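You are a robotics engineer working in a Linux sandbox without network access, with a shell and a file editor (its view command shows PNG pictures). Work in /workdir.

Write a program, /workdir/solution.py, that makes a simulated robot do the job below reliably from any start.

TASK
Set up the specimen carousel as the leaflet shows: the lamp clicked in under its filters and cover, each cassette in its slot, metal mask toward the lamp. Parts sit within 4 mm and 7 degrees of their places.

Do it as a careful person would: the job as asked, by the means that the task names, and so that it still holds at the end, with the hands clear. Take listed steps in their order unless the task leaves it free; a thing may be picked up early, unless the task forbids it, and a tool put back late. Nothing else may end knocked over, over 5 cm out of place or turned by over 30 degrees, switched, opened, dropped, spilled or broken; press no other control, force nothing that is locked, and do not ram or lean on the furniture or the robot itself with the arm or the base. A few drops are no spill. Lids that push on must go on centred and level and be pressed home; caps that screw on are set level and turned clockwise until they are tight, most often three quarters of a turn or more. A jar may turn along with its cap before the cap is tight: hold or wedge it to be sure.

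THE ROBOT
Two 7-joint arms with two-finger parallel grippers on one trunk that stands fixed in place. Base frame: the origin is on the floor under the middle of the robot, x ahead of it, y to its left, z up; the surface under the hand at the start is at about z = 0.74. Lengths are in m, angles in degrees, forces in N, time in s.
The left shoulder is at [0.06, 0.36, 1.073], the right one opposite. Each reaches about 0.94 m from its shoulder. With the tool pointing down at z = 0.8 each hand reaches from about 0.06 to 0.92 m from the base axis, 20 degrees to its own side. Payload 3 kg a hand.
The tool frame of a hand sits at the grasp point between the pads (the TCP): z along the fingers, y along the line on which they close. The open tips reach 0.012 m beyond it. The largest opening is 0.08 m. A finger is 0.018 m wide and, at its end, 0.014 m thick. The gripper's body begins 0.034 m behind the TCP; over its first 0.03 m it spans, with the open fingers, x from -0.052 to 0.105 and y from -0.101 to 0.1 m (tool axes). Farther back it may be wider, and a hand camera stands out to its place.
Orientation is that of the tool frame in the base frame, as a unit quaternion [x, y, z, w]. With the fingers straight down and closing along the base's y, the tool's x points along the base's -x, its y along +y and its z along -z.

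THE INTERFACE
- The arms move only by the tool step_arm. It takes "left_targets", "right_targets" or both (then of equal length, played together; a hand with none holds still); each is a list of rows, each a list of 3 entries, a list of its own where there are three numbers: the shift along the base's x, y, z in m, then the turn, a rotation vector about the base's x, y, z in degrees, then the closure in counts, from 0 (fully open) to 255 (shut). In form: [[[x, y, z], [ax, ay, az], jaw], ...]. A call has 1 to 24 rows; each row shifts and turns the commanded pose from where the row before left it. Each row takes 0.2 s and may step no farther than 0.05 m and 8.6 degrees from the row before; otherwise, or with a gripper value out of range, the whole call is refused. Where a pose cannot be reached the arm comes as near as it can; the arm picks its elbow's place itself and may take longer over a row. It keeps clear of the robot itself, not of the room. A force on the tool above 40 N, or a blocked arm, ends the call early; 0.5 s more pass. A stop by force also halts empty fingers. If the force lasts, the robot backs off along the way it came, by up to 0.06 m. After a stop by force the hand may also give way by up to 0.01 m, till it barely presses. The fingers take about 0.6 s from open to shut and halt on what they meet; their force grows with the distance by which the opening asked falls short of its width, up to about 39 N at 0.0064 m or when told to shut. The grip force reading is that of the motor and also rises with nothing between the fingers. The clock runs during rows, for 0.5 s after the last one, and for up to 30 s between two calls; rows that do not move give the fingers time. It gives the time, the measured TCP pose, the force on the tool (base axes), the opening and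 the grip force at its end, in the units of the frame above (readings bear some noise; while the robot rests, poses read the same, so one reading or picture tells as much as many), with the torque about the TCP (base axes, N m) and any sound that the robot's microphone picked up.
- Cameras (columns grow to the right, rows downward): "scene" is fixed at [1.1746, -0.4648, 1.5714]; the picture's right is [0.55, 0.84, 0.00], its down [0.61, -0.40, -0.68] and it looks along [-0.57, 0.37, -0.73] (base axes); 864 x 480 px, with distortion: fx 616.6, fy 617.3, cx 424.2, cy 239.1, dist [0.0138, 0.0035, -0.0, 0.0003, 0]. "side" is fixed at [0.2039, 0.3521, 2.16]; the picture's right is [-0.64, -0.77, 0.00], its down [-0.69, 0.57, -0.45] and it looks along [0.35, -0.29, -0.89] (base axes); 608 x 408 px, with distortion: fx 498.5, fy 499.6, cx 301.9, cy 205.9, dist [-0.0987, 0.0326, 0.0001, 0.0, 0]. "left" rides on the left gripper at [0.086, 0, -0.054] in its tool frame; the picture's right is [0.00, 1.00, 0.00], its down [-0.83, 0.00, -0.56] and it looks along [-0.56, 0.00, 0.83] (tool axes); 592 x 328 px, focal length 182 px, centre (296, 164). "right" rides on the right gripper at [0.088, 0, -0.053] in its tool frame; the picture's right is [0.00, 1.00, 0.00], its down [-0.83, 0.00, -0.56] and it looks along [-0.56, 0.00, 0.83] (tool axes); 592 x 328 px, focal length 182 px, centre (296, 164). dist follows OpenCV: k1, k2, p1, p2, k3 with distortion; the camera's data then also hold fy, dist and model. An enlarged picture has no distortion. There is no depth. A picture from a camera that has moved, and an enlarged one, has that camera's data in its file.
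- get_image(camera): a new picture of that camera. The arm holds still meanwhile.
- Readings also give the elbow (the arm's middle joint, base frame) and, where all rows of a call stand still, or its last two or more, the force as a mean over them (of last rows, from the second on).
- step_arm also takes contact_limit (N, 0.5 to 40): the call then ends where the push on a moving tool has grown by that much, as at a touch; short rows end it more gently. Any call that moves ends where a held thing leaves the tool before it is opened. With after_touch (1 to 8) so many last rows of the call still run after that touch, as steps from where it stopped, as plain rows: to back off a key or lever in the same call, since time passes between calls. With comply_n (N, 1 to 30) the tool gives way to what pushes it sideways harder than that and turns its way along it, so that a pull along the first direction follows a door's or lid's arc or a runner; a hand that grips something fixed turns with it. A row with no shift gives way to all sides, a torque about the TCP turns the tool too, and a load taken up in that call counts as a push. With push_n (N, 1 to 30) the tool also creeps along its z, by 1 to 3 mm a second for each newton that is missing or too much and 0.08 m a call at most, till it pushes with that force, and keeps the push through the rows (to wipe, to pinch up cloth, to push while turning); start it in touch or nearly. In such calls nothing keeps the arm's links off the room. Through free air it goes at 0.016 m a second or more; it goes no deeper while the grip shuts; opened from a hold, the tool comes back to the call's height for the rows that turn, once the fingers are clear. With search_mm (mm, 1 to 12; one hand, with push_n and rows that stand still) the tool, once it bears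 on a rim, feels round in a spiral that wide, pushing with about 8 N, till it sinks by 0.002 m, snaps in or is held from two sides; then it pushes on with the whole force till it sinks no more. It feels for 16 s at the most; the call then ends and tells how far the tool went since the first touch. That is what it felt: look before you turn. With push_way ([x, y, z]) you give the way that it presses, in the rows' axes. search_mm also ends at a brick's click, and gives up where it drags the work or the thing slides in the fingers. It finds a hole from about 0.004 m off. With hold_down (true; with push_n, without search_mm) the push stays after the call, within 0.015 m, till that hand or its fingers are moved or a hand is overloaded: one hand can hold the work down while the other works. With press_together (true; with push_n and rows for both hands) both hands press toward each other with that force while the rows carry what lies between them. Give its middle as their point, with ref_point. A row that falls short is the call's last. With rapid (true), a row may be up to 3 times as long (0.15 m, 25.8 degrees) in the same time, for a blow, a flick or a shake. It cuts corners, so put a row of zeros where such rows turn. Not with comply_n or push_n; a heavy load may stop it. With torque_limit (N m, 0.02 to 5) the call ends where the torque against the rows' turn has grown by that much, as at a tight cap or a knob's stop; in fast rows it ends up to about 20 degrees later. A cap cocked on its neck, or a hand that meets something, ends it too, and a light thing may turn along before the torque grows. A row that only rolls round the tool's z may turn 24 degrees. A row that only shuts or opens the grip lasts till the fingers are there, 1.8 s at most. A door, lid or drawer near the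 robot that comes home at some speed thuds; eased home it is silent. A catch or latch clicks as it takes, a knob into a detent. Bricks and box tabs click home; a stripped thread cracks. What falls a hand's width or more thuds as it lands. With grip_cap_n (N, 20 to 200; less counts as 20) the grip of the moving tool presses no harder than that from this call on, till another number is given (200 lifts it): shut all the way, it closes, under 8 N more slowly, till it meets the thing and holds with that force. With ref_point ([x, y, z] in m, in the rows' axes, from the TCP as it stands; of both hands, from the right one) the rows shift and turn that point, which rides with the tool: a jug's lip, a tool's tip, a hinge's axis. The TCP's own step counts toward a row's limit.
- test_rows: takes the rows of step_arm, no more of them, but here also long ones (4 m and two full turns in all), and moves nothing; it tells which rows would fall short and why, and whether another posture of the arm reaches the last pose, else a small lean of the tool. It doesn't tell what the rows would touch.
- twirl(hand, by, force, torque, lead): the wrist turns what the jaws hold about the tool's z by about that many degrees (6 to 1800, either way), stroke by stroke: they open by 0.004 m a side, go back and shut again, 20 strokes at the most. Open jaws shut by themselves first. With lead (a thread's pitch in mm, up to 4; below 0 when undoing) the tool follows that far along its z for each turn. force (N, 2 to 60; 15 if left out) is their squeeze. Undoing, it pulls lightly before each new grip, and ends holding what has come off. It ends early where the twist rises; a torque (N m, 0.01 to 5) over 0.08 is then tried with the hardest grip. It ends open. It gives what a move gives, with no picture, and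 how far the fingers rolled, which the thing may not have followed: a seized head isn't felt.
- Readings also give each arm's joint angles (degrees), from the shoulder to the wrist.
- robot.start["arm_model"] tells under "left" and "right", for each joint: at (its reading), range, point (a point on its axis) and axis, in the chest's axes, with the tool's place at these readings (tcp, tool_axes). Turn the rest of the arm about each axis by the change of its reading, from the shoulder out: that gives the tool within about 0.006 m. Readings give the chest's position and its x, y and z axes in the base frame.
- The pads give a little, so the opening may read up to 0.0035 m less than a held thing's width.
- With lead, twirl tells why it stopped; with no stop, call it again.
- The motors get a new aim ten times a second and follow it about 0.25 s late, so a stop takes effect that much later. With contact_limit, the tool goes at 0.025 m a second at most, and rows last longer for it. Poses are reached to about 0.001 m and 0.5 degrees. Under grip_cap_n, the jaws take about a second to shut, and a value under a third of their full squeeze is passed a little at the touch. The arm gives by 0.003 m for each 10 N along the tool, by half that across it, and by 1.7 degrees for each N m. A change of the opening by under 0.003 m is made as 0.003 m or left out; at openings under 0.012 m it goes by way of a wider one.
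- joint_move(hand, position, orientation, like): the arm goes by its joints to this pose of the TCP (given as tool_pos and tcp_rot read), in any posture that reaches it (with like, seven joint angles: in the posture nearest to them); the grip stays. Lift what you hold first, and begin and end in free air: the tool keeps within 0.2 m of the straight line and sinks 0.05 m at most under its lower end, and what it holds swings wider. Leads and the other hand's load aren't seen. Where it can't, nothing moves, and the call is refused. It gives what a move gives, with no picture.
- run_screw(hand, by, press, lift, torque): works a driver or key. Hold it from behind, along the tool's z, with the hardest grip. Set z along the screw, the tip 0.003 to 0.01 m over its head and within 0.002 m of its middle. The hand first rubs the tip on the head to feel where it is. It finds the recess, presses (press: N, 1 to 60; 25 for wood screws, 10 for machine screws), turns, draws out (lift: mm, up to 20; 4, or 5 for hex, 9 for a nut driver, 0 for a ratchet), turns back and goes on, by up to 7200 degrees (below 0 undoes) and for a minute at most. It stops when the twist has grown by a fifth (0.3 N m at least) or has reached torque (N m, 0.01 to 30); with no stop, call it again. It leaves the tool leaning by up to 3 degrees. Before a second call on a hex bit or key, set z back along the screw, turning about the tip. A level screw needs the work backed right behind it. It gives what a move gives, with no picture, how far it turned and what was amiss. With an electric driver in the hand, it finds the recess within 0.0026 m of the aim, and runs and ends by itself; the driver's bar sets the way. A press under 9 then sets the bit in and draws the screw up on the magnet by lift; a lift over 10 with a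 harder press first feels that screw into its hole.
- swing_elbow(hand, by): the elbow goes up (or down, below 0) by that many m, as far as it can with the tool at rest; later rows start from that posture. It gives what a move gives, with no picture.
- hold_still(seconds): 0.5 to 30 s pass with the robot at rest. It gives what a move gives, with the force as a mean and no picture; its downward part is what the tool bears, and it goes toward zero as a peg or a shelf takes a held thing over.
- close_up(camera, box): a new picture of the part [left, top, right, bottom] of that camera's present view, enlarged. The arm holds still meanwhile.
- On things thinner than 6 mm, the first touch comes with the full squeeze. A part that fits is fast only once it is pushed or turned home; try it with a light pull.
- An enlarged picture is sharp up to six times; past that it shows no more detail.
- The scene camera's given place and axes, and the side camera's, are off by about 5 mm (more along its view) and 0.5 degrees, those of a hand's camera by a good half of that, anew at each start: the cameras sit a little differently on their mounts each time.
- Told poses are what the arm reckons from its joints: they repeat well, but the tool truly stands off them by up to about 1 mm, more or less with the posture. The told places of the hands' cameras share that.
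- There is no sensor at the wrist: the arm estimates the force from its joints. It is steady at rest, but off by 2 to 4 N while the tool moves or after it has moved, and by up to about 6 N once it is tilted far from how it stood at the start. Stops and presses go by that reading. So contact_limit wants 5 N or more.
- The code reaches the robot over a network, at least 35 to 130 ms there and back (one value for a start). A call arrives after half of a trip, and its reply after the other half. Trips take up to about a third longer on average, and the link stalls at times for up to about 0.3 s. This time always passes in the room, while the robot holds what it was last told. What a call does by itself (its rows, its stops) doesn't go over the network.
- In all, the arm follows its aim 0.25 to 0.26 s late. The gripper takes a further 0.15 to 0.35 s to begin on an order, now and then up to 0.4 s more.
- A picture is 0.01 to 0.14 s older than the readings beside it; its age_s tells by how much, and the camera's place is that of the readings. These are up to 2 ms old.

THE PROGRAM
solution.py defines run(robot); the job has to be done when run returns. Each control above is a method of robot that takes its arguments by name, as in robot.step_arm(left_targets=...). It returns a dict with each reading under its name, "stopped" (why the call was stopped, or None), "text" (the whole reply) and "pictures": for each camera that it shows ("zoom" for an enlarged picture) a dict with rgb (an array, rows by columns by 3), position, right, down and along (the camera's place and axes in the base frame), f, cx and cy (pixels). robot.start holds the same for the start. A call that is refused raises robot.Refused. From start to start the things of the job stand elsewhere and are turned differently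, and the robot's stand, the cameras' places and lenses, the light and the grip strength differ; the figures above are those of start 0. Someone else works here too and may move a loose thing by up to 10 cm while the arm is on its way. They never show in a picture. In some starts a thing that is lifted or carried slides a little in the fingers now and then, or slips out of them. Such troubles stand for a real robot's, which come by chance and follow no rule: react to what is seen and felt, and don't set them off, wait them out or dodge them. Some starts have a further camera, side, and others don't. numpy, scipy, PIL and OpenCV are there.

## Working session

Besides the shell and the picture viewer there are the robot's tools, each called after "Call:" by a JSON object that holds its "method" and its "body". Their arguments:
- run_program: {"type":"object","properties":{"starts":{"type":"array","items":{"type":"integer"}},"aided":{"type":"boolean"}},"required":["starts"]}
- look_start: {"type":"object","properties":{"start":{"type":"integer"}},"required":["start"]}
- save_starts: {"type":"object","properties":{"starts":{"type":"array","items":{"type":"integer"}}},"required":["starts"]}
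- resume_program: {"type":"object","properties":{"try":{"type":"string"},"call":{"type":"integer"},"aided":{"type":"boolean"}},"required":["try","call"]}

Start 0 reads:
time: 0.0
left_tool_pos: [0.5853, 0.1436, 1.0471]
left_tcp_rot: [0.0, 1.0, 0.0, 0.0]
left_ft_force: [0.0, 0.0, 0.0]
left_moment: [0.0, 0.0, 0.0]
left_opening: 0.0801
left_grasp_force: 0.1
left_joint angles: [18.0, 4.8, 4.5, 116.2, -0.4, 59.1, 22.7]
left_elbow: [0.1609, 0.3201, 1.3809]
right_tool_pos: [0.4006, -0.3389, 1.0777]
right_tcp_rot: [0.0, 1.0, 0.0, 0.0]
right_ft_force: [0.0, 0.0, 0.0]
right_moment: [0.0, 0.0, 0.0]
right_opening: 0.0801
right_grasp_force: 0.1
right_joint angles: [2.1, -38.0, 1.4, 153.1, 0.9, 64.9, 2.7]
right_elbow: [-0.069, -0.363, 1.3729]
chest position: [-0.0001, -0.0001, 1.073]
chest axes: [[1.0, 0.0, 0.0], [0.0, 1.0, 0.0], [0.0, 0.0, 1.0]]
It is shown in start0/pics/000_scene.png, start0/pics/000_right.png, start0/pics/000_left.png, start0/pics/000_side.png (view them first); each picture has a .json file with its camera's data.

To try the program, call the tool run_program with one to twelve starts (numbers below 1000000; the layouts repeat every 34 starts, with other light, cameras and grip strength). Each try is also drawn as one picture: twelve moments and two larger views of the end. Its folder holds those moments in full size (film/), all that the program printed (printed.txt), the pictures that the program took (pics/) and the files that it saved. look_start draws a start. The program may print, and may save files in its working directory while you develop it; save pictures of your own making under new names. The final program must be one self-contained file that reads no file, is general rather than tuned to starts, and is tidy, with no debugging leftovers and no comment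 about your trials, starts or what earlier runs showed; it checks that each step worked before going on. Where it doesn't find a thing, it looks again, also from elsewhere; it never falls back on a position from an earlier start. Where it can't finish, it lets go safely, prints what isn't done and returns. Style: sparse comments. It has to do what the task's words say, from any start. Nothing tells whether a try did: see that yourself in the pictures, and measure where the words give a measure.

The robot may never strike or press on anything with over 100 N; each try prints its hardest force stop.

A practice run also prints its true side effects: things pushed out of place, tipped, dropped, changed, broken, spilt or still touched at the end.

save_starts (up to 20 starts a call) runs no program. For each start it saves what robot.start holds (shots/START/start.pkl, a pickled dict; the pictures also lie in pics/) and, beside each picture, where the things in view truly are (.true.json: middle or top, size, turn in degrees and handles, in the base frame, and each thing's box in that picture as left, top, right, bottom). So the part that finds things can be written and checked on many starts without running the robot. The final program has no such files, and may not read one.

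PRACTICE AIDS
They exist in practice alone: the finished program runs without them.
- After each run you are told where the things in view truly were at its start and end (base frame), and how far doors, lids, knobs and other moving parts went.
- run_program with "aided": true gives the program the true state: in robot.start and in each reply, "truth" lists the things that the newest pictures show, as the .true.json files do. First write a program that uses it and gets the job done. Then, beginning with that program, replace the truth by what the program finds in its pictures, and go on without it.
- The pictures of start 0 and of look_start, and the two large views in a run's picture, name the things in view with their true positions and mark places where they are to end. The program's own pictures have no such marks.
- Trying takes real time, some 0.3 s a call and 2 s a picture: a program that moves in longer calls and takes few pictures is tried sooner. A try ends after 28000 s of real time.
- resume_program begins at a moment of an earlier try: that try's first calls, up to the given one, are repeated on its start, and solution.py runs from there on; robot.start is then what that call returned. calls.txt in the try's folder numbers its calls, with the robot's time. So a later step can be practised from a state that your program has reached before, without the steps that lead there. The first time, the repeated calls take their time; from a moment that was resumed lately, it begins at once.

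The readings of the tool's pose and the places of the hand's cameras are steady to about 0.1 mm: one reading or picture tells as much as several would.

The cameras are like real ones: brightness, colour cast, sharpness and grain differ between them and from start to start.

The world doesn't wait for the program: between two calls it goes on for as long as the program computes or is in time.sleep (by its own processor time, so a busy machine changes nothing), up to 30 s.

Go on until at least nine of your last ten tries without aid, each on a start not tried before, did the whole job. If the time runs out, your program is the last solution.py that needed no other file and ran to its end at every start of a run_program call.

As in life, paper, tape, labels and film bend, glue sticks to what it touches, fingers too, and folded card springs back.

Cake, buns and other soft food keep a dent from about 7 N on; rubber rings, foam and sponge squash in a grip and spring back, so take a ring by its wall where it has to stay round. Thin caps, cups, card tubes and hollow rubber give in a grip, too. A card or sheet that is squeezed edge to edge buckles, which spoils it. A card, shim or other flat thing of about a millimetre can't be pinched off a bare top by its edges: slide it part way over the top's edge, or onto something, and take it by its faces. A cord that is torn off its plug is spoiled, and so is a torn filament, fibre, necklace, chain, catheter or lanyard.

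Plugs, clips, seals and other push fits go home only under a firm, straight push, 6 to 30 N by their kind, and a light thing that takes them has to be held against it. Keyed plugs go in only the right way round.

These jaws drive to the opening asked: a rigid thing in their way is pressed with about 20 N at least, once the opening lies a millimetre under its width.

```bash
cd /workdir; ls -laR . | head -60; nproc; free -g; python3 -V; python3 -c "import cv2, numpy, scipy; print(cv2.__version__, numpy.__version__, scipy.__version__)"; pip list 2>/dev/null
```

```text
.:
total 16
drwxr-xr-x  4 agent agent 4096 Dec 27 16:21 .
drwxr-xr-x 22 root  root  4096 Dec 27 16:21 ..
drwxr-xr-x  2 agent agent 4096 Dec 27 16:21 pics
drwxr-xr-x  3 agent agent 4096 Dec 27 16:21 start0

./pics:
total 8
drwxr-xr-x 2 agent agent 4096 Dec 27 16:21 .
drwxr-xr-x 4 agent agent 4096 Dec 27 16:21 ..

./start0:
total 12
drwxr-xr-x 3 agent agent 4096 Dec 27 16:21 .
drwxr-xr-x 4 agent agent 4096 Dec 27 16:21 ..
drwxr-xr-x 2 agent agent 4096 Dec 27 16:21 pics

./start0/pics:
total 1580
drwxr-xr-x 2 agent agent   4096 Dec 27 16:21 .
drwxr-xr-x 3 agent agent   4096 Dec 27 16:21 ..
-rw-r--r-- 1 agent agent    196 Jan  1  1970 000_left.json
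-rw-r--r-- 1 agent agent 300475 Jan  1  1970 000_left.png
-rw-r--r-- 1 agent agent    196 Jan  1  1970 000_right.json
-rw-r--r-- 1 agent agent 278356 Jan  1  1970 000_right.png
-rw-r--r-- 1 agent agent    270 Jan  1  1970 000_scene.json
-rw-r--r-- 1 agent agent 629645 Jan  1  1970 000_scene.png
-rw-r--r-- 1 agent agent    271 Jan  1  1970 000_side.json
-rw-r--r-- 1 agent agent 380877 Jan  1  1970 000_side.png
2
               total        used        free      shared  buff/cache   available
Mem:               3           0           3           0           0           3
Swap:              0           0           0
Python 3.13.15
4.12.0 2.3.5 1.16.1
```

View /workdir/start0/pics/000_scene.png

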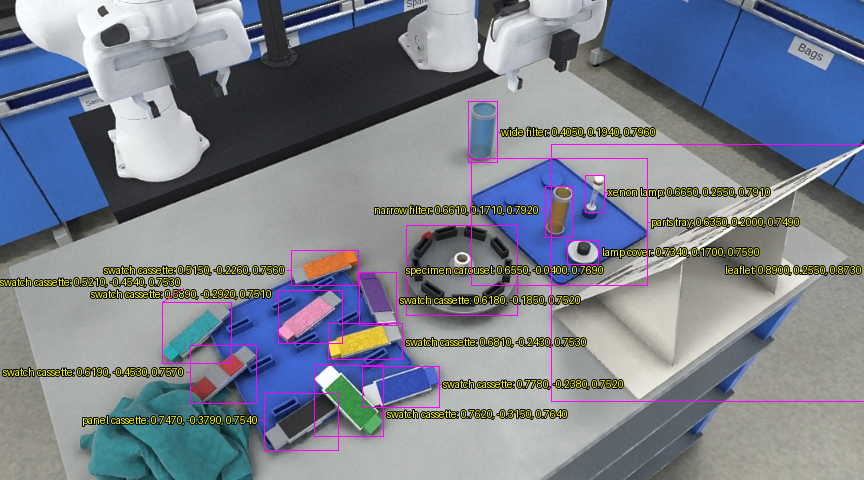

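View /workdir/start0/pics/000_right.png

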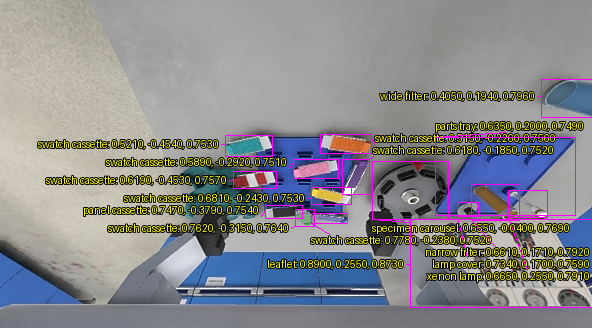

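View /workdir/start0/pics/000_left.png

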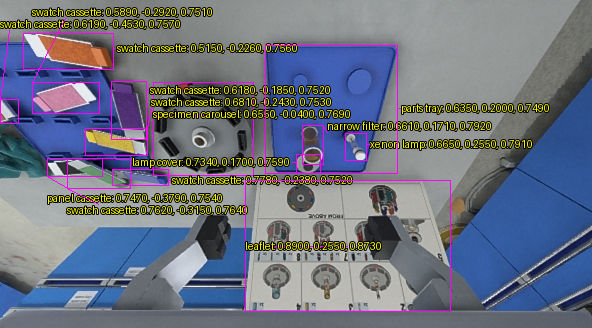

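View /workdir/start0/pics/000_side.png

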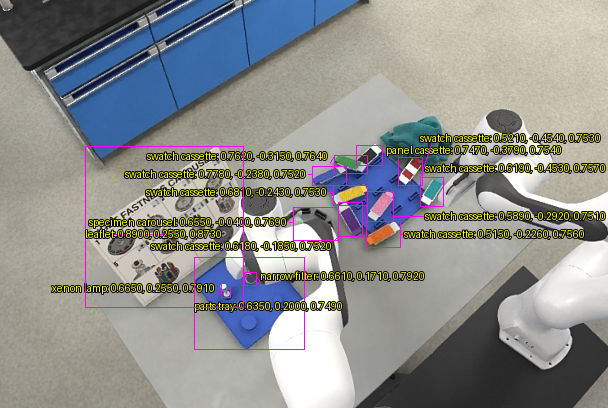

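Call:
{"method": "save_starts", "body": {"starts": [0,1,2,3,4,5,6,7,8,9,10,11,12,13,14,15,16,17,18,19]}}

```text
shots/0: start.pkl, pics/000_scene.true.json, pics/000_right.true.json, pics/000_left.true.json, pics/000_side.true.json
shots/1: start.pkl, pics/000_scene.true.json, pics/000_right.true.json, pics/000_left.true.json, pics/000_side.true.json
shots/2: start.pkl, pics/000_scene.true.json, pics/000_right.true.json, pics/000_left.true.json, pics/000_side.true.json
shots/3: start.pkl, pics/000_scene.true.json, pics/000_right.true.json, pics/000_left.true.json, pics/000_side.true.json
shots/4: start.pkl, pics/000_scene.true.json, pics/000_right.true.json, pics/000_left.true.json, pics/000_side.true.json
shots/5: start.pkl, pics/000_scene.true.json, pics/000_right.true.json, pics/000_left.true.json, pics/000_side.true.json
shots/6: start.pkl, pics/000_scene.true.json, pics/000_right.true.json, pics/000_left.true.json, pics/000_side.true.json
shots/7: start.pkl, pics/000_scene.true.json, pics/000_right.true.json, pics/000_left.true.json, pics/000_side.true.json
shots/8: start.pkl, pics/000_scene.true.json, pics/000_right.true.json, pics/000_left.true.json, pics/000_side.true.json
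shots/9: start.pkl, pics/000_scene.true.json, pics/000_right.true.json, pics/000_left.true.json, pics/000_side.true.json
shots/10: start.pkl, pics/000_scene.true.json, pics/000_right.true.json, pics/000_left.true.json, pics/000_side.true.json
shots/11: start.pkl, pics/000_scene.true.json, pics/000_right.true.json, pics/000_left.true.json, pics/000_side.true.json
shots/12: start.pkl, pics/000_scene.true.json, pics/000_right.true.json, pics/000_left.true.json, pics/000_side.true.json
shots/13: start.pkl, pics/000_scene.true.json, pics/000_right.true.json, pics/000_left.true.json, pics/000_side.true.json
shots/14: start.pkl, pics/000_scene.true.json, pics/000_right.true.json, pics/000_left.true.json, pics/000_side.true.json
shots/15: start.pkl, pics/000_scene.true.json, pics/000_right.true.json, pics/000_left.true.json, pics/000_side.true.json
shots/16: start.pkl, pics/000_scene.true.json, pics/000_right.true.json, pics/000_left.true.json, pics/000_side.true.json
shots/17: start.pkl, pics/000_scene.true.json, pics/000_right.true.json, pics/000_left.true.json, pics/000_side.true.json
shots/18: start.pkl, pics/000_scene.true.json, pics/000_right.true.json, pics/000_left.true.json, pics/000_side.true.json
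shots/19: start.pkl, pics/000_scene.true.json, pics/000_right.true.json, pics/000_left.true.json, pics/000_side.true.json
```

```bash
cd /workdir; cat start0/pics/*.json; ls -R shots | head -40
```

```text
{"position": [0.4991, 0.1437, 1.1018], "right": [-0.0004, 1.0, 0.0022], "down": [0.8276, -0.0009, 0.5614], "along": [0.5614, 0.0021, -0.8276], "f": 182.1, "cx": 296.0, "cy": 164.0, "age_s": 0.024}{"position": [0.3129, -0.3386, 1.1315], "right": [0.0003, 1.0, 0.0023], "down": [0.8267, -0.0016, 0.5627], "along": [0.5627, 0.0018, -0.8267], "f": 182.1, "cx": 296.0, "cy": 164.0, "age_s": 0.046}{"position": [1.1746, -0.4648, 1.5714], "right": [0.55, 0.8352, 0.0], "down": [0.6117, -0.4028, -0.6809], "along": [-0.5686, 0.3745, -0.7324], "f": 616.6, "cx": 424.2, "cy": 239.1, "fy": 617.3, "dist": [0.0138, 0.0035, -0.0, 0.0003, 0], "model": "radial", "age_s": 0.05}{"position": [0.2039, 0.3521, 2.16], "right": [-0.6379, -0.7701, 0.0], "down": [-0.6875, 0.5694, -0.4506], "along": [0.347, -0.2874, -0.8927], "f": 498.5, "cx": 301.9, "cy": 205.9, "fy": 499.6, "dist": [-0.0987, 0.0326, 0.0001, 0.0, 0], "model": "radial", "age_s": 0.034}shots:
0
1
10
11
12
13
14
15
16
17
18
19
2
3
4
5
6
7
8
9

shots/0:
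pics
start.pkl

shots/0/pics:
000_left.json
000_left.png
000_left.true.json
000_right.json
000_right.png
000_right.true.json
000_scene.json
000_scene.png
000_scene.true.json
000_side.json
000_side.png
000_side.true.json
```

```bash
cd /workdir; python3 -c "
import json,pickle
for n in ['scene']:
    d=json.load(open('shots/0/pics/000_%s.true.json'%n))
    print(type(d))
    for t in (d if isinstance(d,list) else d.items()): print(t)
s=pickle.load(open('shots/0/start.pkl','rb'))
for k,v in s.items():
    if k=='pictures': print({a:list(b) for a,b in v.items()})
    else: print(k, v)
"
```

```text
<class 'dict'>
('time_s', 0.0)
('things', [{'name': 'specimen carousel', 'centre': [0.655, -0.04, 0.769], 'size': [0.188, 0.191, 0.058], 'yaw': -84.0, 'tilt': 0, 'foot_top_z': [0.74, 0.798], 'box': [406, 225, 517, 315]}, {'name': 'panel cassette', 'centre': [0.747, -0.379, 0.754], 'size': [0.038, 0.012, 0.112], 'yaw': -174.0, 'tilt': 91, 'foot_top_z': [0.744, 0.765], 'box': [264, 393, 338, 450]}, {'name': 'swatch cassette', 'centre': [0.619, -0.453, 0.757], 'size': [0.038, 0.012, 0.112], 'yaw': -167.0, 'tilt': 94, 'foot_top_z': [0.744, 0.771], 'box': [190, 345, 256, 403]}, {'name': 'swatch cassette', 'centre': [0.762, -0.315, 0.764], 'size': [0.038, 0.012, 0.112], 'yaw': 106.0, 'tilt': 109, 'foot_top_z': [0.74, 0.788], 'box': [314, 365, 383, 436]}, {'name': 'swatch cassette', 'centre': [0.681, -0.243, 0.753], 'size': [0.038, 0.012, 0.112], 'yaw': -16.0, 'tilt': 92, 'foot_top_z': [0.745, 0.761], 'box': [328, 323, 402, 359]}, {'name': 'swatch cassette', 'centre': [0.618, -0.185, 0.752], 'size': [0.038, 0.012, 0.112], 'yaw': -104.0, 'tilt': 92, 'foot_top_z': [0.738, 0.766], 'box': [359, 272, 396, 325]}, {'name': 'swatch cassette', 'centre': [0.515, -0.226, 0.756], 'size': [0.038,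 0.012, 0.112], 'yaw': 171.0, 'tilt': 90, 'foot_top_z': [0.749, 0.763], 'box': [291, 250, 358, 285]}, {'name': 'swatch cassette', 'centre': [0.778, -0.238, 0.752], 'size': [0.038, 0.012, 0.112], 'yaw': 167.0, 'tilt': 91, 'foot_top_z': [0.739, 0.765], 'box': [362, 366, 439, 407]}, {'name': 'swatch cassette', 'centre': [0.589, -0.292, 0.751], 'size': [0.038, 0.012, 0.112], 'yaw': 13.0, 'tilt': 89, 'foot_top_z': [0.744, 0.757], 'box': [278, 290, 342, 343]}, {'name': 'swatch cassette', 'centre': [0.521, -0.454, 0.753], 'size': [0.038, 0.012, 0.112], 'yaw': 15.0, 'tilt': 97, 'foot_top_z': [0.74, 0.767], 'box': [162, 302, 231, 363]}, {'name': 'narrow filter', 'centre': [0.661, 0.171, 0.792], 'size': [0.032, 0.032, 0.095], 'yaw': -41.0, 'tilt': 0, 'foot_top_z': [0.745, 0.84], 'box': [545, 186, 572, 237]}, {'name': 'wide filter', 'centre': [0.405, 0.194, 0.796], 'size': [0.05, 0.05, 0.113], 'yaw': -100.0, 'tilt': 0, 'foot_top_z': [0.74, 0.853], 'box': [468, 101, 497, 162]}, {'name': 'lamp cover', 'centre': [0.734, 0.17, 0.759], 'size': [0.054, 0.054, 0.028], 'yaw': -1.0, 'tilt': 0, 'foot_top_z': [0.745, 0.773], 'box': [567, 240, 598, 264]}, {'name': 'xenon lamp', 'centre': [0.665, 0.255, 0.791], 'size': [0.018, 0.018, 0.092], 'yaw': -90.0, 'tilt': 0, 'foot_top_z': [0.745, 0.837], 'box': [585, 175, 604, 212]}, {'name': 'parts tray', 'centre': [0.635, 0.2, 0.749], 'size': [0.22, 0.26, 0.019], 'yaw': -90.0, 'tilt': 0, 'foot_top_z': [0.74, 0.759], 'box': [471, 158, 647, 285]}, {'name': 'leaflet', 'centre': [0.89, 0.255, 0.873], 'size': [0.42, 0.193, 0.265], 'yaw': -90.0, 'tilt': 0, 'foot_top_z': [0.74, 1.005], 'box': [551, 144, 865, 401]}])
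stopped None
text time: 0.0
left_tool_pos: [0.5853, 0.1436, 1.0471]
left_tcp_rot: [0.0, 1.0, 0.0, 0.0]
left_ft_force: [0.0, 0.0, 0.0]
left_moment: [0.0, 0.0, 0.0]
left_opening: 0.0801
left_grasp_force: 0.1
left_joint angles: [18.0, 4.8, 4.5, 116.2, -0.4, 59.1, 22.7]
left_elbow: [0.1609, 0.3201, 1.3809]
right_tool_pos: [0.4006, -0.3389, 1.0777]
right_tcp_rot: [0.0, 1.0, 0.0, 0.0]
right_ft_force: [0.0, 0.0, 0.0]
right_moment: [0.0, 0.0, 0.0]
right_opening: 0.0801
right_grasp_force: 0.1
right_joint angles: [2.1, -38.0, 1.4, 153.1, 0.9, 64.9, 2.7]
right_elbow: [-0.069, -0.363, 1.3729]
chest position: [-0.0001, -0.0001, 1.073]
chest axes: [[1.0, 0.0, 0.0], [0.0, 1.0, 0.0], [0.0, 0.0, 1.0]]
time 0.0
left_tool_pos [0.5853, 0.1436, 1.0471]
left_tcp_rot [0.0, 1.0, 0.0, 0.0]
left_ft_force [0.0, 0.0, 0.0]
left_moment [0.0, 0.0, 0.0]
left_opening 0.0801
left_grasp_force 0.1
left_joint angles [18.0, 4.8, 4.5, 116.2, -0.4, 59.1, 22.7]
left_elbow [0.1609, 0.3201, 1.3809]
right_tool_pos [0.4006, -0.3389, 1.0777]
right_tcp_rot [0.0, 1.0, 0.0, 0.0]
right_ft_force [0.0, 0.0, 0.0]
right_moment [0.0, 0.0, 0.0]
right_opening 0.0801
right_grasp_force 0.1
right_joint angles [2.1, -38.0, 1.4, 153.1, 0.9, 64.9, 2.7]
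right_elbow [-0.069, -0.363, 1.3729]
chest position [-0.0001, -0.0001, 1.073]
chest axes [[1.0, 0.0, 0.0], [0.0, 1.0, 0.0], [0.0, 0.0, 1.0]]
{'scene': ['position', 'right', 'down', 'along', 'f', 'cx', 'cy', 'fy', 'dist', 'model', 'age_s', 'rgb'], 'right': ['position', 'right', 'down', 'along', 'f', 'cx', 'cy', 'age_s', 'rgb'], 'left': ['position', 'right', 'down', 'along', 'f', 'cx', 'cy', 'age_s', 'rgb'], 'side': ['position', 'right', 'down', 'along', 'f', 'cx', 'cy', 'fy', 'dist', 'model', 'age_s', 'rgb']}
arm_model {'left': {'at': [17.98, 4.79, 4.51, 116.18, -0.43, 59.09, 22.73], 'range': [[-164.0, 164.0], [-99.0, 99.0], [-164.0, 164.0], [6.0, 174.0], [-164.0, 164.0], [-33.0, 179.0], [-209.0, 119.0]], 'point': [[0.06, 0.36, 0.0], [0.06, 0.36, 0.0], [0.0851, 0.3519, 0.3149], [0.161, 0.3204, 0.308], [0.5042, 0.1775, 0.1813], [0.5042, 0.1775, 0.1813], [0.5853, 0.1436, 0.0742]], 'axis': [[0.0, 0.0, -1.0], [0.3087, 0.9512, 0.0], [-0.0794, 0.0258, -0.9965], [0.3822, 0.924, -0.0066], [-0.7912, 0.3309, 0.5143], [0.3858, 0.9226, -0.0001], [0.0007, -0.0002, 1.0]], 'slides': [False, False, False, False, False, False, False], 'tcp': [0.5853, 0.1436, -0.0258], 'tool_axes': [[-1.0, -0.0006, 0.0007], [-0.0006, 1.0, 0.0002], [-0.0007, 0.0002, -1.0]]}, 'right': {'at': [2.07, -37.99, 1.36, 153.08, 0.94, 64.88, 2.75], 'range': [[-164.0, 164.0], [-99.0, 99.0], [-164.0, 164.0], [6.0, 174.0], [-164.0, 164.0], [-33.0, 179.0], [-209.0, 119.0]], 'point': [[0.06, -0.36, 0.0], [0.06, -0.36, 0.0], [-0.1344, -0.367, 0.249], [-0.0695, -0.3627, 0.2998], [0.3127, -0.3431, 0.2116], [0.3127, -0.3431, 0.2116], [0.4007, -0.3388, 0.1047]], 'axis': [[0.0, 0.0, 1.0], [-0.036, 0.9994, 0.0], [-0.6151, -0.0222, 0.7881], [-0.0547, 0.9984, -0.0146], [0.9045, 0.0434, -0.4242], [-0.0478, 0.9989, 0.0002], [0.0003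, 0.0002, -1.0]], 'slides': [False, False, False, False, False, False, False], 'tcp': [0.4007, -0.3388, 0.0047], 'tool_axes': [[-1.0, 0.0002, -0.0003], [0.0002, 1.0, 0.0002], [0.0003, 0.0002, -1.0]]}}
```

Call:
{"method": "save_starts", "body": {"starts": [20,21,22,23,24,25,26,27,28,29,30,31,32,33]}}

```text
shots/20: start.pkl, pics/000_scene.true.json, pics/000_right.true.json, pics/000_left.true.json, pics/000_side.true.json
shots/21: start.pkl, pics/000_scene.true.json, pics/000_right.true.json, pics/000_left.true.json, pics/000_side.true.json
shots/22: start.pkl, pics/000_scene.true.json, pics/000_right.true.json, pics/000_left.true.json, pics/000_side.true.json
shots/23: start.pkl, pics/000_scene.true.json, pics/000_right.true.json, pics/000_left.true.json, pics/000_side.true.json
shots/24: start.pkl, pics/000_scene.true.json, pics/000_right.true.json, pics/000_left.true.json, pics/000_side.true.json
shots/25: start.pkl, pics/000_scene.true.json, pics/000_right.true.json, pics/000_left.true.json, pics/000_side.true.json
shots/26: start.pkl, pics/000_scene.true.json, pics/000_right.true.json, pics/000_left.true.json, pics/000_side.true.json
shots/27: start.pkl, pics/000_scene.true.json, pics/000_right.true.json, pics/000_left.true.json, pics/000_side.true.json
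shots/28: start.pkl, pics/000_scene.true.json, pics/000_right.true.json, pics/000_left.true.json, pics/000_side.true.json
shots/29: start.pkl, pics/000_scene.true.json, pics/000_right.true.json, pics/000_left.true.json, pics/000_side.true.json
shots/30: start.pkl, pics/000_scene.true.json, pics/000_right.true.json, pics/000_left.true.json, pics/000_side.true.json
shots/31: start.pkl, pics/000_scene.true.json, pics/000_right.true.json, pics/000_left.true.json, pics/000_side.true.json
shots/32: start.pkl, pics/000_scene.true.json, pics/000_right.true.json, pics/000_left.true.json, pics/000_side.true.json
shots/33: start.pkl, pics/000_scene.true.json, pics/000_right.true.json, pics/000_left.true.json, pics/000_side.true.json
```

```bash
cd /workdir; mkdir -p v; cat > mont.py <<'E'
import cv2, numpy as np, sys
def mont(files, out, cols=2, size=None, labels=None):
    ims=[cv2.imread(f) if isinstance(f,str) else f for f in files]
    if size is None: size=(ims[0].shape[1],ims[0].shape[0])
    ims=[cv2.resize(i,size,interpolation=cv2.INTER_AREA if i.shape[1]>size[0] else cv2.INTER_CUBIC) for i in ims]
    for k,i in enumerate(ims):
        l=labels[k] if labels else (files[k][-24:] if isinstance(files[k],str) else str(k))
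        cv2.putText(i,l,(3,14),0,0.5,(0,0,255),1)
    while len(ims)%cols: ims.append(np.zeros_like(ims[0]))
    cv2.imwrite(out,np.vstack([np.hstack(ims[r:r+cols]) for r in range(0,len(ims),cols)]))
if __name__=='__main__':
    cols=int(sys.argv[2]); w=int(sys.argv[3])
    i=cv2.imread(sys.argv[4]); mont(sys.argv[4:],sys.argv[1],cols,(w,int(w*i.shape[0]/i.shape[1])))
E
python3 mont.py v/a.png 2 864 shots/{1,2,3,4,5,6}/pics/000_scene.png
python3 mont.py v/b.png 2 864 shots/{7,8,9,10,11,12}/pics/000_scene.png
```

```text
(no output)
```

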